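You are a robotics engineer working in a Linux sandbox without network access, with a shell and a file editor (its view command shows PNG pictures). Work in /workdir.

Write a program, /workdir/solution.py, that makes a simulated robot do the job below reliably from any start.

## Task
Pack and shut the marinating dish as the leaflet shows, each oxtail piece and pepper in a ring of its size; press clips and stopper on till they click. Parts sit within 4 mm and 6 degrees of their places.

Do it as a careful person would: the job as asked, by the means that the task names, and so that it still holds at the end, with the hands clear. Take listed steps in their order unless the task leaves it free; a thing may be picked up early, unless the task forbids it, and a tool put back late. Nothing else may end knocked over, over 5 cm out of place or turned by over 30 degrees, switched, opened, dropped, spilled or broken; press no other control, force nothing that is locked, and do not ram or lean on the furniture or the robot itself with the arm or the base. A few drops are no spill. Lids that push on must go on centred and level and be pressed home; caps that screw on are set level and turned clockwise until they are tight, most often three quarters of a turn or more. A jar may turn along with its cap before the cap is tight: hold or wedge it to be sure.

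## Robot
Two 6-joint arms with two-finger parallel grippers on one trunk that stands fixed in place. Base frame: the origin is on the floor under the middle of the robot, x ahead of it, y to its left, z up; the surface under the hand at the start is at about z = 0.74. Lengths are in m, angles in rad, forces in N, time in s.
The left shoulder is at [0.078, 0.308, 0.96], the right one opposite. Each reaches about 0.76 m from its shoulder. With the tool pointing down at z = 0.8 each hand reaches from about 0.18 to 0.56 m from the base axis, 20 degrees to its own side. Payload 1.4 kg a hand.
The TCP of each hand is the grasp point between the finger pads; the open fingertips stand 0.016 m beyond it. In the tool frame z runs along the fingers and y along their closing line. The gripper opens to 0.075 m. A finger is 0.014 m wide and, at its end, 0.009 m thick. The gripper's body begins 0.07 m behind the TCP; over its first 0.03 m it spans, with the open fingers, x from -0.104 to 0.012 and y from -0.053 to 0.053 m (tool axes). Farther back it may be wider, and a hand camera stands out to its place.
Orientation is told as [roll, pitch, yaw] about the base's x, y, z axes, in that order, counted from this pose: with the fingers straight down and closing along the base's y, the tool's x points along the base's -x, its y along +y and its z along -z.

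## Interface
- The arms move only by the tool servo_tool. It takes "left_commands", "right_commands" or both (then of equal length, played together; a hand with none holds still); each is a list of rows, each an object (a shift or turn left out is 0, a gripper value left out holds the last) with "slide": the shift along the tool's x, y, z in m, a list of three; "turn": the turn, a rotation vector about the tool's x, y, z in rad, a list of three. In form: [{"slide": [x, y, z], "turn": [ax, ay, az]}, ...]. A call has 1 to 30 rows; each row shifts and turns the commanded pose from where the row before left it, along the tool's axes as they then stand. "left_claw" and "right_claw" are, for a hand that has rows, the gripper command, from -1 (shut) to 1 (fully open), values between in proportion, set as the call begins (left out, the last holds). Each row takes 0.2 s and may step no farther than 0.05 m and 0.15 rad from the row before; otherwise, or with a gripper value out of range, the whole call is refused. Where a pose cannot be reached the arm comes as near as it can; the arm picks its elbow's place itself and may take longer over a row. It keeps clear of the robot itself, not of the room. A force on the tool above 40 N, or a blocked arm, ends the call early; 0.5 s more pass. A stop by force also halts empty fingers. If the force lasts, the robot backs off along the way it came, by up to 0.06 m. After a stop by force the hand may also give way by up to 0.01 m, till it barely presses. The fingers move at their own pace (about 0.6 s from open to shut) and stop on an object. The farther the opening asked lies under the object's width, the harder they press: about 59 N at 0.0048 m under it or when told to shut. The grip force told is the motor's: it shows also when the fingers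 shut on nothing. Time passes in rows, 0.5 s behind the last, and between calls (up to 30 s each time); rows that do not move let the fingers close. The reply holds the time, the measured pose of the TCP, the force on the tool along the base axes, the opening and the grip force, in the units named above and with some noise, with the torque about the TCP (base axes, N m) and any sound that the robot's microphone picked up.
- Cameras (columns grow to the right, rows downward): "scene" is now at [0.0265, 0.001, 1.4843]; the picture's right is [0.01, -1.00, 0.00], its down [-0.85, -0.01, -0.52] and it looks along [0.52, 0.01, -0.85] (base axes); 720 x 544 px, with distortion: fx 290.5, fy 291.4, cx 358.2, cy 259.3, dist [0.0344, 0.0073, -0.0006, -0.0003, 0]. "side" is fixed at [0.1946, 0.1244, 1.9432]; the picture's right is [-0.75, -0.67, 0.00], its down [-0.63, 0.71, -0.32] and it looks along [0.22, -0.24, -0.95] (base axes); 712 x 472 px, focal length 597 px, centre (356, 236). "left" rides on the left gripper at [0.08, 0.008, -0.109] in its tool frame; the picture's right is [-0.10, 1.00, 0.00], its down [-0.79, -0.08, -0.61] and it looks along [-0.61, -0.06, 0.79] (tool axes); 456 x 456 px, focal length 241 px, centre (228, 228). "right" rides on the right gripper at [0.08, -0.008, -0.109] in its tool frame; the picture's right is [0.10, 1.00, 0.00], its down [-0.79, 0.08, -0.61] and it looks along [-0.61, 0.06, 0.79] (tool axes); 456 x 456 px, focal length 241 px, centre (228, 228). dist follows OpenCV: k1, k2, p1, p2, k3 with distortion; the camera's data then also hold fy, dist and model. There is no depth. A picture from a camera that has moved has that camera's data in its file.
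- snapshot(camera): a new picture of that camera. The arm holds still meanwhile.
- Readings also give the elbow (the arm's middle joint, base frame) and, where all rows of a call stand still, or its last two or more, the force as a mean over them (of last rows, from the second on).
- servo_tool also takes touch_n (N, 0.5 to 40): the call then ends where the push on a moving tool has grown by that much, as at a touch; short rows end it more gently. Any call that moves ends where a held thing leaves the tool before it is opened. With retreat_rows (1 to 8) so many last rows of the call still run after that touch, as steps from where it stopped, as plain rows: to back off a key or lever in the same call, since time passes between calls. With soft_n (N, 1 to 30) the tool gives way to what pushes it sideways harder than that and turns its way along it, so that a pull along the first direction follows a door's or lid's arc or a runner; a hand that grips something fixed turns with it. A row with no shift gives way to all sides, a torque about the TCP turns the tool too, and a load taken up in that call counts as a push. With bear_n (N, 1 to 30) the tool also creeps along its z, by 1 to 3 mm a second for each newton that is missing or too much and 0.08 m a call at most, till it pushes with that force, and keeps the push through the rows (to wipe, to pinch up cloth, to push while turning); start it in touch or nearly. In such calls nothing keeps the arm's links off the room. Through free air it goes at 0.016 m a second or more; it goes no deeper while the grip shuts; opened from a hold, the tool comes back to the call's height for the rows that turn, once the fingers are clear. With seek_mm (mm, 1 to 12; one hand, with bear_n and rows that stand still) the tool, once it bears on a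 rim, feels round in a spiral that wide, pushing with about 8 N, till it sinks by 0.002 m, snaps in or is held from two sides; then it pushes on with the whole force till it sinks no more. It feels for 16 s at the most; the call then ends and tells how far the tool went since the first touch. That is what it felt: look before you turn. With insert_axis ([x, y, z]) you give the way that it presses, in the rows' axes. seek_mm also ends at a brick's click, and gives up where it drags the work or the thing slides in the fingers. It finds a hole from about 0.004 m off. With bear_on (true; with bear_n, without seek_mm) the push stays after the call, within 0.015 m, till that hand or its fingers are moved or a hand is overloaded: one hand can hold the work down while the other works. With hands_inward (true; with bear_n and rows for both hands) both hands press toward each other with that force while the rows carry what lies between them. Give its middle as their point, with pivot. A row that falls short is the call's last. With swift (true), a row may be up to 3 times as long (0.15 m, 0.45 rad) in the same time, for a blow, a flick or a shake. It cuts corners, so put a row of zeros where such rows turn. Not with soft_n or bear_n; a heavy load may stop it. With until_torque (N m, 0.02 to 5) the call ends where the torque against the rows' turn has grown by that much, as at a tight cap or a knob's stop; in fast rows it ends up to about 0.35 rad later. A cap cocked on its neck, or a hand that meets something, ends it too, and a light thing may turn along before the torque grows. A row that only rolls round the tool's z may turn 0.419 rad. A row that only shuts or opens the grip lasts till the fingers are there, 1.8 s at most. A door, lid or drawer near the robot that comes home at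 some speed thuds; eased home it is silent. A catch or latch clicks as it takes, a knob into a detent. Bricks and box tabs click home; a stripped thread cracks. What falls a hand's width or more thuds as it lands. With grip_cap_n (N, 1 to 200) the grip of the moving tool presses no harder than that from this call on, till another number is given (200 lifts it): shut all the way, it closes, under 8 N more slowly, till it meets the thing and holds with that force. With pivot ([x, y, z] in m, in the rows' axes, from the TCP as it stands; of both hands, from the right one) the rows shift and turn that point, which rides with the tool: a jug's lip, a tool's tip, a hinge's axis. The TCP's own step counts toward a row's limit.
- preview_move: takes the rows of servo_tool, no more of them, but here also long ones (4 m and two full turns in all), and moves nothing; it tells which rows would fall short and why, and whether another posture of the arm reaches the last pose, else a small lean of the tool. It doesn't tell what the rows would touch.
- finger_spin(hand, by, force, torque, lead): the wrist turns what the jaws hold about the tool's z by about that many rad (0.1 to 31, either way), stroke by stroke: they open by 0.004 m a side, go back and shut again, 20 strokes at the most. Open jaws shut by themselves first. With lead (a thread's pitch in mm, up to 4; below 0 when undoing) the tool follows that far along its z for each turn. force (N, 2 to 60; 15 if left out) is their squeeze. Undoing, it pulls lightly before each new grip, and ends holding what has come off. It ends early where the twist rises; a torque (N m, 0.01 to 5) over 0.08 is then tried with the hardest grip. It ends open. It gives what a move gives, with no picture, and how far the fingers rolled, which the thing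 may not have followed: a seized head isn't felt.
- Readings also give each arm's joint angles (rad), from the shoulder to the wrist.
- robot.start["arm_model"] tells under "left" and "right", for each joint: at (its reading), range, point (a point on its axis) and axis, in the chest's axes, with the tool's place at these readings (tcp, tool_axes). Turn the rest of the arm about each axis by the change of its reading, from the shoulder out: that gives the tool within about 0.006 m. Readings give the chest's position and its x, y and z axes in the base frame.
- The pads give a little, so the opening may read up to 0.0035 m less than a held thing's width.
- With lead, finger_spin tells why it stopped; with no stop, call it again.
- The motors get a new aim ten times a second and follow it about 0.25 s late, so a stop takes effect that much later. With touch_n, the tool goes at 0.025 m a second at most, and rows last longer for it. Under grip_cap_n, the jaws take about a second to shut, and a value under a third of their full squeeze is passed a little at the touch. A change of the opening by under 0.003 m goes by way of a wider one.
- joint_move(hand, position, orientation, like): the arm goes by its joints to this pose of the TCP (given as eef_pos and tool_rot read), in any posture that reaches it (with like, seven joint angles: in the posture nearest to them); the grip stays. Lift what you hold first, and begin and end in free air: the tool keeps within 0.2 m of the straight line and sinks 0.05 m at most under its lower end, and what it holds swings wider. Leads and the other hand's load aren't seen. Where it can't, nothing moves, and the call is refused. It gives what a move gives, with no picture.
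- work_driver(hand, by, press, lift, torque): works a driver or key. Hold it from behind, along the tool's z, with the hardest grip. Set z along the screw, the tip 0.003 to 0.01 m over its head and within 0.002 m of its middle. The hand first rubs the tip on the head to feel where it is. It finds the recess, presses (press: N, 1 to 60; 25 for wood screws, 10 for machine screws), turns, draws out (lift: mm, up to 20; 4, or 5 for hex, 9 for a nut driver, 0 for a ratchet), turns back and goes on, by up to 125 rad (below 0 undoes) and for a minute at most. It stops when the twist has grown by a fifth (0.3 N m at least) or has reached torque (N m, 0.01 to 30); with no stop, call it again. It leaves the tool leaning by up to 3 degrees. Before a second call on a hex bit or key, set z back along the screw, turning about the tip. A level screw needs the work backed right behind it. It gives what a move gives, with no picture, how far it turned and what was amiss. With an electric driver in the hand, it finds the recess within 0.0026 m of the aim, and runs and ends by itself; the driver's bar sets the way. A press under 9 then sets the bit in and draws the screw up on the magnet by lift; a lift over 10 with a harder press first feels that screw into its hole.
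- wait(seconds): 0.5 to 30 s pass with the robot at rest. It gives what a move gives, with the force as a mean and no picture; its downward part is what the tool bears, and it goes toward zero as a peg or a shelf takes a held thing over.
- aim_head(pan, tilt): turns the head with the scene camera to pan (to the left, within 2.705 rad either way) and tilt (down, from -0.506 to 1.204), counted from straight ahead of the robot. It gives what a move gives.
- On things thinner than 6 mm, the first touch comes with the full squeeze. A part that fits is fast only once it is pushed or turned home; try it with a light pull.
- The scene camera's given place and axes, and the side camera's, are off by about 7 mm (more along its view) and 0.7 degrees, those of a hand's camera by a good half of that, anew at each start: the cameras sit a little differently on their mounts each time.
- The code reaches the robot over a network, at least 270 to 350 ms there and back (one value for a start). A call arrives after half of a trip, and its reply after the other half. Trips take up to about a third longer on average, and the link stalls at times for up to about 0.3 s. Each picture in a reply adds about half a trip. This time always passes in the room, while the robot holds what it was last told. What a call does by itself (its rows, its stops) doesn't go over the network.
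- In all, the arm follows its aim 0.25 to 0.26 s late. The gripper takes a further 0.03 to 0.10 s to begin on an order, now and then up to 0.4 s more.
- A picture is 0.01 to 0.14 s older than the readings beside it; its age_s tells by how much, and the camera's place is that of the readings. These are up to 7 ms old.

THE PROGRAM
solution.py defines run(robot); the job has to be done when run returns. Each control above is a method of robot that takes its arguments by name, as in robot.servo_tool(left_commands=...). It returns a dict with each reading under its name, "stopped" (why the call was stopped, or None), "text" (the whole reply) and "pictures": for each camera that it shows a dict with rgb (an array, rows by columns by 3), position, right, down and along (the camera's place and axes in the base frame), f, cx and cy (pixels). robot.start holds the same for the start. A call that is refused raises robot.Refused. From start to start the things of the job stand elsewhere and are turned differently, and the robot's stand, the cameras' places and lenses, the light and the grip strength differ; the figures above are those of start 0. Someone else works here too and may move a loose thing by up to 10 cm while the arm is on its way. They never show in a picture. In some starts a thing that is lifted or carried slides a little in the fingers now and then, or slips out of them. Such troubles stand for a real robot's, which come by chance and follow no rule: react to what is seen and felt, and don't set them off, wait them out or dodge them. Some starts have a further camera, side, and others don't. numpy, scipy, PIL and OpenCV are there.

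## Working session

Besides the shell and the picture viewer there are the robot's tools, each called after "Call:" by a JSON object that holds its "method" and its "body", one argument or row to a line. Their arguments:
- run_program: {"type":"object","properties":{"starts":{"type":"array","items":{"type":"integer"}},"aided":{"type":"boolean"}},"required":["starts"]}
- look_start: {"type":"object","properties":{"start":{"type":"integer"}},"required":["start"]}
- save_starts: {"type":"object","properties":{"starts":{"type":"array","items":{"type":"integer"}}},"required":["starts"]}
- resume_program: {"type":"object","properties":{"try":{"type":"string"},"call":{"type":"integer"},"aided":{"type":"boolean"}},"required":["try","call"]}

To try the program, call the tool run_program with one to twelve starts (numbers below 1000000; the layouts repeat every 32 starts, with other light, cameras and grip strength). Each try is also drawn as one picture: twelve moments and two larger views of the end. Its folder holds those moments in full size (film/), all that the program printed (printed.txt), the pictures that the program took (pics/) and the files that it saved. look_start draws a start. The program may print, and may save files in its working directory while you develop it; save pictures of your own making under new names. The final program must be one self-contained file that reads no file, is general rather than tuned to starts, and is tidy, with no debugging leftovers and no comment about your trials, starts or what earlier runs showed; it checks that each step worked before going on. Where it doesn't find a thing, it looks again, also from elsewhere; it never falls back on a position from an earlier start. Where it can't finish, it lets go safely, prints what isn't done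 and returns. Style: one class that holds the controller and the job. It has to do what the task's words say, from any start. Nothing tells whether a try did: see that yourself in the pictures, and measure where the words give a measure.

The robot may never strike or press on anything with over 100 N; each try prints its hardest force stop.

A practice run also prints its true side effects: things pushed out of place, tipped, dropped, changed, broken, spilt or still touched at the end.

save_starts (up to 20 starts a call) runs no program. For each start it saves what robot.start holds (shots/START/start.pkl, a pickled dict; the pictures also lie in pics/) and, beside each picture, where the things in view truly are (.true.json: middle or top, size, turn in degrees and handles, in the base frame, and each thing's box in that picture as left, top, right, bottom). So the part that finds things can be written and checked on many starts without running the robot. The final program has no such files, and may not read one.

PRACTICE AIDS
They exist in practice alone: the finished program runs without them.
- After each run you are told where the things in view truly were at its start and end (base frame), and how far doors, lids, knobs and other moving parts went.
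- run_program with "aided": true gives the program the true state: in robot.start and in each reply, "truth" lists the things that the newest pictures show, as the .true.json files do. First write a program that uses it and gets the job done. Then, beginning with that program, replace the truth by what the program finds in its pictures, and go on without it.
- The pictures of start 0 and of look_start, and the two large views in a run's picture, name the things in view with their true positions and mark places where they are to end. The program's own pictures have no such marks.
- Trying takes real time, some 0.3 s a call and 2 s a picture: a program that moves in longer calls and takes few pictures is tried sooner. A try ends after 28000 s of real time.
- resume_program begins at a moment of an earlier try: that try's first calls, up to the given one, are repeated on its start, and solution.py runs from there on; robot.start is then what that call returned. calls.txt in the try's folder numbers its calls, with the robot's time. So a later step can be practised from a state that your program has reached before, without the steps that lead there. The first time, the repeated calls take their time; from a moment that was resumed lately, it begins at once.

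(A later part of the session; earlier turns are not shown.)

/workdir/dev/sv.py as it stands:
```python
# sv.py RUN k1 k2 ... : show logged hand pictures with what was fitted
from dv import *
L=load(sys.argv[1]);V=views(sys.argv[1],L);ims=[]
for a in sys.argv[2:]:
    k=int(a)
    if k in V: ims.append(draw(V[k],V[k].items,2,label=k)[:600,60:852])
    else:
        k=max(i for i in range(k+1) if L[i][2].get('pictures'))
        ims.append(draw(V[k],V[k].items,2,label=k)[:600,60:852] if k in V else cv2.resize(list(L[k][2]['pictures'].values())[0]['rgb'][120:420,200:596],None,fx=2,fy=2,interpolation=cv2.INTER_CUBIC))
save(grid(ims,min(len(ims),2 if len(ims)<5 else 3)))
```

```bash
cd /workdir/runs; grep -v " survey" 018_start21/notes.txt | cut -c1-170 | head -150
```

```text
19 56s calibrated left [-0.1 -0.0 -0.3 -3.7 -1.0 1.6] [-25.2 3.3 1.5 0.0 0.1 -0.0] [-0.1 1.0 -1.4 0.3 0.0 -0.1]
19 56s PLAN rack [440.7 206.2 740.0] left seat [289.1 -85.1 746.0] cost 0.3 w10 face 180 tilt 8 spin 0  cpu 0.2
21 66s    locate rack  sup 0.96 seen 0.52 h33 moved [0.5 -0.4 -0.6 0.2 0.3 0.3] err[-8.0 6.7 -0.6 0.1]
24 73s   lower [36.0 13.0 0.0] miss [-0.5 -0.3 -0.9] F[0.0 0.0 0.3] lag[-0.5 -1.1 -3.4]
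26 77s  take True gap 11.2
28 81s    hold sup 0.74 seen 0.45 h31 gap 11.2 moved [-0.9 0.3 -0.3 0.3 0.4 0.1] err[-6.9 5.1 2.3 -0.3]
30 84s    hold sup 0.57 seen 0.45 h30 gap 11.2 moved [0.0 -0.0 -0.1 -0.2 -0.1 0.0] err[-8.4 4.1 3.7 -0.5]
30 84s    locate dish  sup 0.94 seen 0.25 h0 moved [-11.6 3.1 0.1 -0.1 -0.2 -0.0] err[-9.0 3.3 0.1 -0.4]
30 84s   aim: tool off [60.4 -35.9 -91.3 0.9 0.1 0.1] world [-35.8 71.9 82.6] TRUE[72.0 38.0 79.0 0.0] tilt 1
33 91s   lower [70.0 59.0] miss [0.4 -0.3 2.0] F[0.2 -0.6 -0.1] lag[0.5 -1.2 -0.1]
34 93s   lower [42.0] miss [-0.0 -0.1 0.4] F[0.9 -0.7 -0.1] lag[0.5 -1.1 -0.5]
36 98s   lower [12.0 -3.0] miss [0.5 -1.2 6.0] F[0.4 0.5 1.8] lag[-0.2 0.8 -7.1]
40 106s    locate dish  sup 0.79 seen 1.00 h0 moved [-0.2 -2.1 1.3 -0.3 0.5 0.0] err[-7.0 3.1 1.3 -0.3]
40 106s    locate rack  sup 0.90 seen 1.00 h25 moved [-0.9 2.7 0.4 0.8 -0.2 0.2] err[-7.8 4.3 1.7 -0.1]
40 106s   sits True [-0.9 2.7 0.4 0.8 -0.2 0.2]
40 106s  CONFIRM rack True TRUE[-2.0 2.0 0.0 0.0] tilt 0
59 167s calibrated right [0.3 0.3 0.3 0.1 0.4 -1.1] [0.5 10.1 2.8 0.0 0.4 0.0] [-6.4 1.0 -2.6 -0.5 -0.1 -0.1]
59 167s PLAN pepper [490.4 53.4 740.0] left seat [285.4 -61.8 753.5] cost 1.5 w31 face 255 tilt 0 spin 60  cpu 0.3
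61 176s    locate pepper  sup 0.92 seen 0.98 h0 moved [-5.4 2.4 0.1 -0.0 0.0 -0.0] err[-4.1 7.3 0.1 -51.2]
61 176s    locate pepper  sup 0.82 seen 0.98 h0 moved [-3.3 2.3 0.1 0.0 -0.0 0.0] err[-4.6 7.0 0.1 -87.9]
64 183s   lower [36.0 13.0 0.0] miss [-1.8 0.6 -0.8] F[-1.9 1.1 0.0] lag[0.0 0.9 -2.2]
66 188s  take True gap 28.2
68 191s    hold sup 0.68 seen 0.58 h0 gap 28.2 moved [-1.6 1.3 -0.7 -0.0 -0.0 -0.0] err[-4.3 4.3 0.7 -51.6]
68 191s    locate rack  sup 0.95 seen 0.55 h33 moved [-0.2 -0.6 1.3 -0.6 0.5 -0.1] err[-7.0 4.1 1.7 -0.2]
68 191s   aim: tool off [-1.0 1.1 -69.0 0.0 0.0 0.0] world [1.1 1.1 69.0] TRUE[1.4 -0.4 70.0 52.0] tilt 1
70 197s   lower [52.0 15.0] miss [0.1 -0.7 0.0] F[0.8 -0.7 0.4] lag[-1.5 0.1 -4.1]
71 197s    hold sup 0.58 seen 0.58 h0 gap 28.2 moved [-0.6 0.1 0.0 -0.0 -0.0 -0.0] err[-4.1 4.4 0.6 -51.7]
71 197s    locate rack  sup 0.83 seen 0.38 h36 moved [-0.2 0.4 0.9 -0.5 0.5 -0.0] err[-7.4 3.9 1.3 -0.2]
71 197s   aim: tool off [0.1 -0.9 -15.4 -0.0 -0.0 0.1] world [0.9 -0.9 15.4] TRUE[1.2 1.9 16.0 52.0] tilt 1
73 201s   lower [11.0 -3.0] miss [0.6 -0.9 1.8] F[-1.3 0.5 0.6] lag[-1.7 0.2 -5.3]
76 205s    locate rack  sup 0.93 seen 0.54 h38 moved [-0.8 2.1 1.4 -0.5 0.5 -0.3] err[-8.5 3.1 1.8 -0.5]
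76 205s    locate pepper  sup 0.80 seen 0.98 h0 moved [2.1 -0.7 -0.1 -0.0 0.0 -0.0] err[-8.6 4.8 1.5 -52.5]
76 205s   sits True [2.1 -0.7 -0.1 -0.0 0.0 -0.0]
76 205s  CONFIRM pepper True TRUE[0.9 0.5 0.0 52.0] tilt 0
76 205s PLAN pepper [431.4 54.0 740.0] right seat [283.3 -134.9 753.2] cost 1.4 w31 face 300 tilt 0 spin 60  cpu 0.1
80 221s    locate pepper  sup 0.82 seen 0.98 h0 moved [-1.5 -2.7 -0.0 -0.0 0.0 -0.0] err[-3.7 9.9 -0.0 -87.9]
80 221s    locate dish NONE sup 0.95 seen 0.06 h0 moved [6.3 8.9 -0.0 0.0 0.0 -0.3] err[-17.5 8.3 -0.0 -1.1]
80 221s    locate stopper  sup 0.92 seen 0.98 h0 moved [-3.7 -0.3 -0.1 -0.0 0.0 0.0] err[-2.8 10.5 -0.1 30.1]
83 228s   lower [36.0 13.0 0.0] miss [-0.8 -0.5 -2.9] F[1.2 0.7 1.1] lag[0.3 0.9 -1.4]
85 233s  take True gap 28.1
87 236s    hold sup 0.74 seen 0.53 h0 gap 28.1 moved [0.4 -2.2 -0.4 0.0 0.0 -0.0] err[-2.5 10.0 -1.0 -88.1]
87 236s    locate rack  sup 0.94 seen 0.79 h28 moved [7.6 -3.9 -0.7 -0.1 -0.1 0.3] err[-4.5 10.7 -0.3 -0.2]
87 236s   aim: tool off [5.8 4.6 -71.6 -0.0 0.0 0.1] world [-3.2 -5.9 71.6] TRUE[1.3 7.7 72.0 88.0] tilt 1
89 242s   lower [52.0 15.0] miss [0.2 1.6 0.7] F[-0.1 -0.4 0.3] lag[-0.8 -1.5 -2.3]
90 242s    hold sup 0.70 seen 0.52 h0 gap 28.1 moved [-0.0 -0.1 -0.2 0.0 0.0 0.0] err[-3.4 10.3 -0.9 -88.5]
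90 242s    locate rack  sup 0.90 seen 0.75 h23 moved [-0.6 -0.0 -0.3 0.0 -0.1 -0.0] err[-4.5 10.1 0.1 -0.2]
90 242s   aim: tool off [-2.4 -0.2 -15.2 -0.1 0.0 -0.0] world [0.4 2.3 15.2] TRUE[0.5 -0.9 16.0 88.0] tilt 1
92 247s   lower [11.0 -3.0] miss [0.4 0.6 1.5] F[0.6 0.4 2.9] lag[0.1 -1.1 -2.9]
95 250s    locate rack  sup 0.93 seen 0.78 h26 moved [0.2 0.3 -0.4 0.1 -0.1 0.1] err[-4.8 10.3 -0.0 -0.2]
95 250s    locate pepper  sup 0.85 seen 0.98 h0 moved [0.6 -0.2 -0.1 -0.0 -0.0 0.0] err[-5.3 10.7 -0.3 -88.2]
95 250s   sits True [0.6 -0.2 -0.1 -0.0 -0.0 0.0]
95 250s  CONFIRM pepper True TRUE[-0.0 0.0 0.0 88.0] tilt 0
95 250s PLAN small oxtail [309.0 122.8 744.0] left seat [331.3 -91.9 752.8] cost 2.9 w44 face 210 tilt 16 spin 60  cpu 0.7
98 265s    locate small oxtail  sup 0.64 seen 0.98 h0 moved [-1.8 -1.3 0.1 -0.0 0.0 1.6] err[-4.7 4.1 0.1 30.8]
98 265s    locate dish  sup 0.91 seen 0.54 h0 moved [-6.4 1.7 1.5 -0.0 0.1 0.2] err[-6.9 2.7 1.5 -0.2]
98 265s    locate tray NONE sup 0.00 seen 0.00 h0 moved [-3.0 -3.0 -0.0 0.0 -0.0 -4.0] 
98 265s    locate large oxtail NONE sup 0.44 seen 0.99 h0 moved [2.7 2.2 -0.1 -0.0 0.0 -1.0] err[-8.1 5.4 -0.1 -9.8]
98 265s    locate large oxtail NONE sup 0.42 seen 0.98 h0 moved [-0.5 2.5 -0.3 -0.0 -0.0 2.6] err[-9.7 4.3 -0.3 -5.9]
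101 272s   lower [36.0 13.0 0.0] miss [-0.0 -0.4 0.4] F[-0.3 -0.6 0.7] lag[-0.4 -0.0 -1.6]
103 276s  take True gap 37.4
105 280s    hold sup 0.57 seen 0.72 h0 gap 37.4 moved [-0.5 0.4 -0.2 0.0 -0.0 0.0] err[-5.0 6.6 2.8 30.7]
105 280s    locate rack  sup 0.92 seen 0.40 h25 moved [-0.1 -0.3 1.4 -0.6 0.8 -0.4] err[-6.2 3.7 1.8 -0.4]
105 280s   aim: tool off [-19.1 1.7 -65.7 0.0 -0.1 0.1] world [1.4 1.2 68.4] TRUE[-0.5 1.9 67.0 -30.4] tilt 1
107 285s   lower [52.0 15.0] miss [0.1 -0.1 -1.0] F[0.1 0.7 -0.4] lag[-0.5 -1.4 -0.6]
108 285s    hold sup 0.55 seen 0.73 h0 gap 37.4 moved [-0.5 0.1 -0.4 0.0 -0.0 0.0] err[-4.3 6.3 2.0 30.7]
108 285s    locate rack  sup 0.80 seen 0.27 h22 moved [-0.2 0.7 1.4 -0.8 0.7 0.1] err[-7.0 3.5 1.8 -0.3]
108 285s   aim: tool off [-4.8 0.0 -12.6 0.0 -0.0 0.1] world [1.4 -0.1 13.4] TRUE[1.2 3.4 13.0 -30.4] tilt 1
110 289s   lower [11.0 -3.0] miss [-0.1 -0.9 2.9] F[-0.3 -0.4 0.7] lag[-0.3 -0.5 -3.2]
113 293s    locate rack  sup 0.84 seen 0.43 h23 moved [-0.3 -0.2 1.8 -0.7 0.8 -0.1] err[-6.7 3.2 2.2 -0.4]
113 293s    locate small oxtail  sup 0.72 seen 0.98 h0 moved [0.9 1.5 0.0 -0.0 0.0 -8.7] err[-4.9 5.7 2.1 21.4]
113 293s   sits True [0.9 1.5 0.0 -0.0 0.0 -8.7]
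113 293s  CONFIRM small oxtail True TRUE[2.0 4.6 0.0 -30.4] tilt 0
113 293s PLAN small oxtail [285.8 267.5 744.0] left seat [241.4 -98.5 754.0] cost 2.8 w41 face 195 tilt 8 spin 75  cpu 0.2
115 298s    locate small oxtail  sup 0.55 seen 0.98 h0 moved [-0.6 0.3 -0.1 -0.0 -0.0 1.3] err[-7.3 2.9 -0.1 27.2]
115 298s    locate tray  sup 1.00 seen 0.28 h0 moved [-0.5 3.0 -2.6 0.0 -0.2 -0.0] 
115 298s    locate large oxtail  sup 0.69 seen 0.54 h0 moved [2.1 -0.2 0.0 -0.0 0.0 25.3] err[-6.3 3.3 0.0 19.4]
115 298s    locate large oxtail  sup 0.51 seen 0.99 h0 moved [0.8 2.3 -0.3 0.0 -0.0 4.0] err[-9.2 5.6 -0.3 -4.5]
118 305s   lower [36.0 13.0 0.0] miss [0.9 -0.2 0.1] F[0.6 0.1 1.0] lag[-2.5 -0.5 -1.4]
120 310s  take True gap 36.5
122 314s    hold sup 0.66 seen 0.69 h0 gap 36.5 moved [-1.2 -1.5 -0.2 0.0 -0.0 0.0] err[-6.8 3.0 2.6 26.9]
122 314s    locate rack  sup 0.93 seen 0.79 h31 moved [-0.2 0.9 1.5 -0.5 0.7 0.0] err[-7.5 3.1 1.9 -0.4]
122 314s   aim: tool off [-12.2 2.6 -67.0 -0.2 0.0 0.0] world [3.6 2.5 68.0] TRUE[-2.5 -2.6 68.0 -27.4] tilt 1
124 320s   lower [52.0 15.0] miss [-0.5 -0.0 0.5] F[0.4 0.6 -0.7] lag[-1.3 -0.7 -2.1]
125 320s    hold sup 0.64 seen 0.69 h0 gap 36.5 moved [-0.0 0.0 -0.6 0.0 -0.0 0.0] err[-7.3 2.3 2.0 26.9]
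125 320s    locate rack  sup 0.84 seen 0.78 h20 moved [-0.1 -0.3 1.2 -0.6 0.6 0.1] err[-7.3 3.0 1.6 -0.3]
125 320s   aim: tool off [-1.2 0.1 -15.3 0.0 0.0 0.1] world [-0.7 0.1 15.4] TRUE[1.2 -0.8 15.0 -27.4] tilt 1
127 324s   lower [11.0 -3.0] miss [0.4 -0.1 2.9] F[-1.3 -0.5 2.4] lag[0.7 -0.1 -4.8]
130 329s    locate rack  sup 0.94 seen 0.78 h24 moved [-0.3 0.9 1.7 -0.5 0.7 -0.2] err[-8.1 2.6 2.1 -0.5]
130 329s    locate small oxtail  sup 0.60 seen 0.98 h0 moved [-0.2 0.7 0.1 0.0 0.0 -3.2] err[-9.0 1.2 2.4 22.8]
130 329s   sits True [-0.2 0.7 0.1 0.0 0.0 -3.2]
130 329s  CONFIRM small oxtail True TRUE[-0.8 -1.2 0.0 -26.4] tilt 0
130 329s PLAN large oxtail [321.7 336.3 740.0] left seat [246.6 -23.1 754.2] cost 3.0 w48 face 165 tilt -8 spin 75  cpu 2.0
132 336s    locate large oxtail  sup 0.64 seen 0.99 h0 moved [-0.5 0.8 -0.1 0.0 -0.0 7.9] err[-7.7 4.1 -0.1 1.8]
132 336s    locate tray  sup 0.99 seen 0.29 h0 moved [-0.3 3.2 -0.4 0.1 -0.3 -0.0] 
132 336s    locate large oxtail NONE sup 0.35 seen 0.99 h0 moved [3.3 -3.8 -0.0 -0.0 -0.0 1.6] err[-9.1 5.0 -0.0 -6.0]
132 336s  take False gap 63.8
132 336s PLAN large oxtail [320.3 337.1 740.0] left seat [246.6 -23.1 754.2] cost 3.1 w55 face 90 tilt -8 spin 150  cpu 2.0
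134 343s    locate large oxtail  sup 0.56 seen 0.99 h0 moved [0.4 -4.0 -0.0 0.0 -0.0 -9.8] err[-8.5 8.1 -0.0 -8.0]
134 343s    locate tray  sup 0.76 seen 0.46 h0 moved [3.1 -1.0 -1.5 -0.1 0.1 0.1] 
134 343s    locate large oxtail  sup 0.47 seen 0.99 h0 moved [3.1 -7.1 0.3 -0.0 -0.0 2.8] err[-10.3 8.1 0.3 -4.8]
137 350s   lower [36.0 13.0 0.0] miss [-0.1 1.4 0.5] F[-1.0 0.6 0.5] lag[-1.1 -0.9 -2.1]
139 355s  take True gap 50.7
141 359s    hold sup 0.36 seen 0.68 h0 gap 50.8 moved [-0.0 -0.0 -0.0 -0.0 0.0 0.0] err[-10.1 6.3 3.0 -9.1]
141 359s    locate rack  sup 0.56 seen 0.67 h13 moved [2.3 1.1 0.9 -0.1 0.6 0.0] err[-9.2 4.9 1.4 -0.4]
141 359s   aim: tool off [7.9 0.5 -69.1 -0.0 -0.1 0.1] world [2.8 -1.1 69.5] TRUE[-1.0 4.4 68.0 8.8] tilt 1
143 365s   lower [52.0 15.0] miss [-0.3 0.1 0.4] F[0.8 -1.3 -0.5] lag[-1.8 -1.0 -1.1]
144 365s    hold sup 0.39 seen 0.69 h0 gap 50.8 moved [-0.0 -0.0 -0.0 -0.0 0.0 0.0] err[-10.2 5.7 2.8 -9.1]
144 365s    locate rack  sup 0.74 seen 0.52 h9 moved [0.3 1.1 2.9 -0.7 -0.5 1.0] err[-10.3 5.2 3.3 0.6]
144 365s   aim: tool off [0.5 1.7 -12.5 0.0 -0.1 0.1] world [2.2 0.7 12.4] TRUE[-0.6 0.8 14.0 8.8] tilt 1
146 369s   lower [11.0 -3.0] miss [-0.8 0.1 1.0] F[-0.5 0.0 0.9] lag[-1.6 -1.8 -1.9]
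149 373s    locate rack  sup 0.91 seen 0.54 h10 moved [-0.3 0.7 3.1 -0.2 -0.9 -0.3] err[-10.9 4.9 3.5 0.4]
149 373s    locate large oxtail  sup 0.67 seen 0.99 h0 moved [0.8 1.8 -0.3 -0.0 0.0 0.0] err[-8.4 3.7 5.0 -8.4]
149 373s   sits True [0.8 1.8 -0.3 -0.0 0.0 0.0]
149 373s  CONFIRM large oxtail True TRUE[2.0 -0.9 0.0 8.8] tilt 0
149 373s PLAN large oxtail [302.8 197.6 744.0] left seat [318.7 -20.9 753.2] cost 2.8 w48 face 180 tilt 0 spin 300  cpu 1.2
151 379s    locate large oxtail  sup 0.56 seen 0.99 h0 moved [-1.6 0.9 -0.2 -0.0 -0.0 11.3] err[-10.6 3.9 -0.2 3.1]
151 379s    locate tray  sup 0.97 seen 0.61 h0 moved [-3.9 -0.0 -2.0 0.3 0.2 -0.1] 
154 386s   lower [36.0 13.0 0.0] miss [-0.9 -0.6 -0.4] F[0.1 -0.2 1.2] lag[-1.5 -0.9 -1.2]
156 391s  take True gap 41.5
158 394s    hold sup 0.57 seen 0.65 h0 gap 41.5 moved [0.1 -0.4 -0.7 0.0 -0.0 -0.0] err[-7.6 4.3 1.7 2.4]
158 394s    locate rack  sup 0.78 seen 0.71 h0 moved [-0.1 -9.4 1.7 -0.1 0.2 -1.0] err[-1.4 4.9 2.0 -0.7]
158 394s   aim: tool off [-6.5 -8.0 -65.8 -0.0 0.0 0.1] world [-8.3 3.2 66.0] TRUE[0.9 4.4 66.0 -1.6] tilt 1
160 400s   lower [52.0 15.0] miss [1.8 -1.2 2.2] F[-0.9 0.8 0.3] lag[1.2 -0.6 -0.8]
161 400s    hold sup 0.54 seen 0.64 h0 gap 41.5 moved [-0.2 -0.1 -0.1 -0.0 -0.0 -0.0] err[-7.2 4.1 1.7 1.8]
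161 400s    locate rack  sup 0.50 seen 0.62 h7 moved [-0.8 4.5 0.6 0.2 0.6 -1.0] err[-6.0 4.2 1.1 -1.7]
161 400s   aim: tool off [3.9 2.5 -18.9 -0.1 -0.1 0.1] world [5.0 -0.2 18.8] TRUE[6.3 -4.9 17.0 -0.6] tilt 1
163 404s   lower [11.0 -3.0] miss [-0.6 0.1 3.8] F[-1.4 0.7 1.4] lag[0.1 -1.9 -3.4]
166 408s    locate rack  sup 0.72 seen 0.66 h0 moved [0.9 -4.1 2.0 -0.1 0.1 1.1] err[-1.8 5.0 2.4 -0.5]
166 408s    locate large oxtail  sup 0.64 seen 0.99 h0 moved [-3.1 5.2 -0.3 -0.0 -0.0 3.4] err[-9.6 5.9 1.8 3.5]
166 408s   sits False [-3.1 5.2 -0.3 -0.0 -0.0 3.4]
166 408s  CONFIRM large oxtail False TRUE[3.0 -1.0 0.0 -0.6] tilt 0
166 408s PLAN large oxtail [323.4 -19.1 753.0] left seat [329.0 -21.4 753.2] cost 5.7 w48 face 165 tilt 0 spin 315  cpu 1.1
168 412s    locate large oxtail  sup 0.60 seen 0.99 h0 moved [-1.6 -0.6 -0.2 -0.0 -0.0 5.0] err[-10.4 4.4 -0.3 8.5]
168 412s    locate dish  sup 0.65 seen 0.59 h0 moved [-0.2 12.7 -0.9 1.4 1.6 -0.4] err[-14.8 3.8 -0.9 -1.2]
171 420s   lower [36.0 13.0 0.0] miss [0.4 -0.2 1.5] F[-2.8 3.6 1.4] lag[0.1 -0.2 -3.1]
173 425s  take True gap 39.6
175 426s    hold sup 0.55 seen 0.60 h0 gap 39.6 moved [0.9 0.4 -1.1 -0.0 -0.0 0.0] err[-9.1 5.3 -0.5 7.1]
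175 426s    locate rack  sup 0.52 seen 0.71 h15 moved [0.3 -7.8 1.2 -0.3 0.6 0.6] err[-6.7 5.2 1.5 -0.3]
175 426s   aim: tool off [-4.7 -6.0 -65.6 -0.1 0.0 0.1] world [-6.4 2.1 65.7] TRUE[-0.3 5.0 67.0 -8.0] tilt 1
177 432s   lower [52.0 15.0] miss [2.5 -1.5 1.0] F[-1.2 0.2 -0.7] lag[0.2 -0.5 -0.1]
178 432s    hold sup 0.56 seen 0.59 h0 gap 39.4 moved [-0.4 0.4 -0.4 -0.0 -0.0 0.0] err[-10.6 3.2 -0.5 6.5]
178 432s    locate rack  sup 0.49 seen 0.61 h7 moved [-1.4 -0.5 0.8 0.3 0.6 -1.5] err[-6.2 3.8 1.2 -1.8]
178 432s   aim: tool off [-0.1 -1.0 -16.3 -0.1 -0.0 0.1] world [-0.5 0.7 16.3] TRUE[4.6 -4.0 17.0 -7.0] tilt 1
180 436s   lower [11.0 -3.0] miss [0.1 0.0 1.4] F[0.5 1.8 0.9] lag[0.1 -0.9 -0.8]
183 440s    locate rack  sup 0.69 seen 0.65 h7 moved [0.5 0.5 1.0 0.6 0.2 -0.3] err[-6.6 4.2 1.4 -2.1]
183 440s    locate large oxtail  sup 0.49 seen 0.99 h0 moved [0.8 4.4 -0.2 0.0 -0.0 -7.1] err[-12.4 5.3 0.4 -2.2]
183 440s   sits False [0.8 4.4 -0.2 0.0 -0.0 -7.1]
183 440s  CONFIRM large oxtail False TRUE[4.6 -4.0 0.0 -7.0] tilt 0
183 440s PLAN large oxtail [323.5 -19.7 753.0] left seat [326.2 -23.2 753.2] cost 5.6 w48 face 165 tilt 0 spin 315  cpu 1.1
185 443s    locate large oxtail  sup 0.51 seen 0.99 h0 moved [-0.9 -1.7 -0.2 -0.0 -0.0 4.7] err[-12.1 3.4 -0.2 2.5]
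```

```bash
cd /workdir/dev; python sv.py 018_start21 144 158 161 166
```

```text
(no output)
```

View /workdir/dev/img/m.png

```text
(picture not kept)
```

```bash
cd /workdir/runs; grep -v " survey" 018_start16/notes.txt | grep -E "calib|PLAN|SETB|CONF|!!|take|rack NONE" | cut -c1-170 | head -70;  grep -v " survey" 018_start21/notes.txt | tail -n +150| grep -E "calib|PLAN|SETB|CONF|!!|take|rack NONE" | cut -c1-170 | head -40
```

```text
22 64s calibrated left [-0.0 0.6 -0.2 0.8 1.0 -0.9] [-6.5 -1.6 0.5 0.1 -0.2 -0.0] [-5.9 5.3 1.5 -0.2 -0.0 -0.1]
22 64s PLAN rack [572.2 257.2 740.0] left seat [310.3 -97.6 746.0] cost 1.0 w10 face 0 tilt 8 spin 180  cpu 0.1
29 83s  take True gap 11.1
44 116s  CONFIRM rack True TRUE[2.1 0.9 0.0 0.0] tilt 0
65 172s SETBACK the right camera cannot make out the rack
82 217s SETBACK no free way for the right hand
105 277s calibrated right [-0.9 -0.3 1.0 2.9 -0.9 1.2] [6.6 -2.0 1.3 -0.6 -0.1 -0.0] [4.5 -1.5 -1.5 -0.2 -0.2 0.0]
105 277s PLAN pepper [496.6 -99.8 740.0] right seat [310.7 -137.4 753.6] cost 1.3 w31 face 270 tilt 0 spin 135  cpu 0.3
112 298s  take True gap 27.8
122 317s  CONFIRM pepper True TRUE[1.1 1.6 0.0 -11.0] tilt 0
122 317s PLAN pepper [453.9 -234.8 740.0] right seat [305.1 -62.5 753.4] cost 1.1 w31 face 150 tilt 0 spin 45  cpu 0.1
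129 332s  take True gap 28.3
139 353s  CONFIRM pepper True TRUE[0.9 -1.8 0.0 36.0] tilt 0
139 353s PLAN small oxtail [334.5 126.4 744.0] left seat [265.4 -102.7 753.3] cost 3.4 w41 face 195 tilt 8 spin 255  cpu 0.6
148 381s  take True gap 32.8
150 385s    locate rack NONE sup 0.45 seen 0.79 h35 moved [-0.8 -1.8 1.1 -0.6 -0.1 0.1] err[-11.6 -6.0 1.7 0.3]
150 385s SETBACK the rack is not where it was seen
159 407s PLAN small oxtail [332.4 124.1 742.9] left seat [265.4 -103.8 753.3] cost 3.5 w41 face 195 tilt 8 spin 255  cpu 0.5
166 428s  take True gap 33.1
176 446s  CONFIRM small oxtail True TRUE[4.7 4.4 -2.0 -10.5] tilt 11
176 446s PLAN small oxtail [513.0 42.9 740.0] left seat [351.0 -96.9 753.7] cost 2.8 w41 face 195 tilt 16 spin 90  cpu 0.2
183 462s  take True gap 32.8
194 484s  CONFIRM small oxtail True TRUE[2.6 -2.0 0.0 -16.1] tilt 0
194 484s PLAN large oxtail [290.2 286.1 744.0] left seat [274.2 -179.3 753.5] cost 4.7 w48 face 165 tilt 0 spin 330  cpu 2.2
201 505s  take True gap 39.3
203 510s    locate rack NONE sup 0.40 seen 0.69 h16 moved [-0.1 0.3 1.1 -0.3 0.3 0.2] err[-12.1 -6.6 1.7 0.4]
203 510s SETBACK the rack is not where it was seen
212 533s PLAN large oxtail [291.2 288.7 743.8] left seat [263.2 -27.7 753.2] cost 4.4 w55 face 120 tilt -8 spin 285  cpu 2.2
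218 553s SETBACK the fingers have not got the large oxtail
223 564s PLAN large oxtail [285.0 289.5 743.8] left seat [274.2 -179.3 753.5] cost 4.4 w48 face 165 tilt 0 spin 330  cpu 2.2
225 573s  take False gap 63.9
225 573s PLAN large oxtail [265.3 138.2 744.0] right seat [350.0 -173.7 753.9] cost 3.6 w48 face 195 tilt 0 spin 30  cpu 2.2
229 589s  take False gap 63.4
229 589s PLAN large oxtail [289.9 288.0 743.8] left seat [274.2 -179.3 753.5] cost 3.1 w48 face 165 tilt -8 spin 330  cpu 2.2
238 618s  take True gap 39.9
248 637s  CONFIRM large oxtail True TRUE[2.0 -0.5 0.0 -1.4] tilt 0
248 637s PLAN large oxtail [265.9 139.9 744.0] right seat [349.4 -173.6 753.9] cost 3.8 w48 face 180 tilt 0 spin 270  cpu 1.4
258 667s  take True gap 42.1
268 685s  CONFIRM large oxtail True TRUE[-0.9 -1.1 0.0 3.6] tilt 0
268 685s PLAN large oxtail [353.7 276.8 744.0] left seat [338.3 -19.5 753.5] cost 2.4 w48 face 195 tilt -8 spin 105  cpu 0.7
276 708s  take True gap 41.9
286 728s  CONFIRM large oxtail True TRUE[0.6 0.3 0.0 17.4] tilt 0
286 728s PLAN large oxtail [341.9 203.5 744.0] left seat [263.7 -27.0 753.2] cost 2.4 w48 face 345 tilt -8 spin 75  cpu 0.3
293 748s SETBACK the fingers have not got the large oxtail
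298 758s PLAN large oxtail [341.5 199.6 744.0] left seat [263.7 -27.0 753.2] cost 2.4 w48 face 345 tilt -8 spin 75  cpu 0.2
304 774s SETBACK the fingers have not got the large oxtail
309 784s PLAN large oxtail [341.1 201.7 744.0] left seat [263.7 -27.0 753.2] cost 2.4 w48 face 165 tilt -8 spin 255  cpu 0.2
312 795s SETBACK the large oxtail is not where it was seen
316 806s PLAN large oxtail [341.6 201.3 744.0] left seat [263.7 -27.0 753.2] cost 2.4 w48 face 165 tilt -8 spin 255  cpu 0.1
324 830s  take True gap 38.8
334 848s  CONFIRM large oxtail False TRUE[-1.1 -1.9 0.0 -1.2] tilt 0
334 848s PLAN large oxtail [266.0 -27.7 753.0] right seat [263.8 -25.7 753.2] cost 3.5 w48 face 165 tilt -8 spin 255  cpu 0.2
342 874s  take True gap 39.1
352 889s  CONFIRM large oxtail False TRUE[-3.3 0.8 0.0 0.1] tilt 0
352 889s PLAN large oxtail [269.2 -28.1 753.0] right seat [267.3 -24.4 753.2] cost 3.3 w48 face 165 tilt -8 spin 255  cpu 0.3
358 902s SETBACK the fingers have not got the large oxtail
363 914s PLAN large oxtail [269.4 -27.8 753.0] right seat [264.3 -24.8 753.2] cost 4.0 w48 face 165 tilt -8 spin 255  cpu 0.3
369 932s SETBACK the fingers have not got the large oxtail
374 944s PLAN large oxtail [269.4 -29.6 753.0] right seat [265.5 -24.4 753.2] cost 3.4 w48 face 165 tilt -8 spin 255  cpu 0.3
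380 962s SETBACK the fingers have not got the large oxtail
384 972s PLAN large oxtail [269.4 -30.2 753.0] right seat [265.9 -24.3 753.2] cost 3.0 w48 face 165 tilt -8 spin 255  cpu 0.4
390 991s SETBACK the fingers have not got the large oxtail
189 454s SETBACK the fingers have not got the large oxtail
195 469s PLAN large oxtail [323.9 -21.6 753.0] left seat [324.2 -9.7 753.2] cost 6.5 w48 face 165 tilt 23 spin 120  cpu 1.2
198 482s  take False gap 63.7
198 482s PLAN large oxtail [321.3 -17.1 753.0] left seat [319.8 -20.6 753.2] cost 6.0 w48 face 165 tilt 0 spin 315  cpu 1.1
204 497s SETBACK the fingers have not got the large oxtail
210 511s PLAN large oxtail [324.5 -17.7 753.0] left seat [317.9 -21.3 753.2] cost 6.0 w48 face 180 tilt 0 spin 300  cpu 1.0
213 523s  take False gap 63.9
213 523s PLAN large oxtail [240.4 121.7 744.0] right seat [320.3 -173.1 752.5] cost 2.7 w48 face 195 tilt 0 spin 210  cpu 1.4
223 554s  take True gap 44.4
233 575s SETBACK the large oxtail is not where it was put
233 575s  CONFIRM large oxtail False TRUE[3.4 2.4 0.0 -3.8] tilt 0
238 588s PLAN large oxtail [328.6 -164.0 753.0] right seat [333.2 -168.4 752.5] cost 8.6 w55 face 240 tilt 0 spin 165  cpu 1.4
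240 596s  take False gap 71.4
240 596s PLAN large oxtail [317.8 -15.9 753.0] left seat [326.1 -14.1 753.2] cost 8.0 w48 face 180 tilt 16 spin 105  cpu 0.7
244 612s  take False gap 63.9
244 612s PLAN large oxtail [300.7 420.1 740.0] left seat [245.2 -172.8 753.6] cost 2.5 w48 face 195 tilt -8 spin 120  cpu 1.3
251 632s  take True gap 44.6
261 653s  CONFIRM large oxtail False TRUE[-5.3 2.8 0.0 9.9] tilt 0
261 653s PLAN large oxtail [253.6 -175.8 753.7] right seat [247.3 -175.1 753.6] cost 5.1 w48 face 180 tilt -8 spin 135  cpu 0.4
270 680s  take True gap 40.9
280 696s  CONFIRM large oxtail True TRUE[-2.2 -2.0 0.0 3.9] tilt 0
280 696s PLAN large oxtail [317.2 -17.5 753.0] left seat [324.7 -13.9 753.2] cost 7.4 w48 face 165 tilt 16 spin 120  cpu 0.3
284 712s  take False gap 63.8
284 712s PLAN large oxtail [329.7 -166.9 753.0] left seat [321.3 -172.7 752.5] cost 9.7 w48 face 195 tilt 36 spin 60  cpu 0.7
286 718s  take False gap 63.8
286 718s PLAN large oxtail [317.1 -16.3 753.0] right seat [320.5 -23.8 753.2] cost 12.7 w48 face 15 tilt 42 spin 315  cpu 0.3
289 733s  take False gap 63.5
289 733s PLAN large oxtail [332.6 -175.6 753.0] right seat [308.5 -178.9 752.5] cost 5.9 w55 face 300 tilt -8 spin 120  cpu 0.7
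291 738s  take False gap 70.8
291 738s PLAN large oxtail [322.3 -7.4 753.0] right seat [325.6 -16.5 753.2] cost 12.7 w48 face 0 tilt 42 spin 330  cpu 0.2
298 754s  take True gap 46.4
300 756s    locate rack NONE sup 0.23 seen 0.13 h7 moved [3.4 -0.8 -0.7 -0.4 -0.1 -0.4] err[-3.7 12.9 -0.3 -0.4]
300 756s SETBACK the rack is not where it was seen
308 775s PLAN large oxtail [330.7 -168.0 753.0] right seat [325.6 -168.5 752.5] cost 6.8 w48 face 15 tilt -8 spin 45  cpu 0.7
316 800s  take True gap 46.5
326 815s  CONFIRM large oxtail False TRUE[-2.7 -4.2 0.0 1.8] tilt 0
326 815s SETBACK no hand can bring the large oxtail to its place
331 829s SETBACK no hand can bring the large oxtail to its place
332 829s SETBACK no hand can bring the large oxtail to its place
333 829s SETBACK no hand can bring the large oxtail to its place
```

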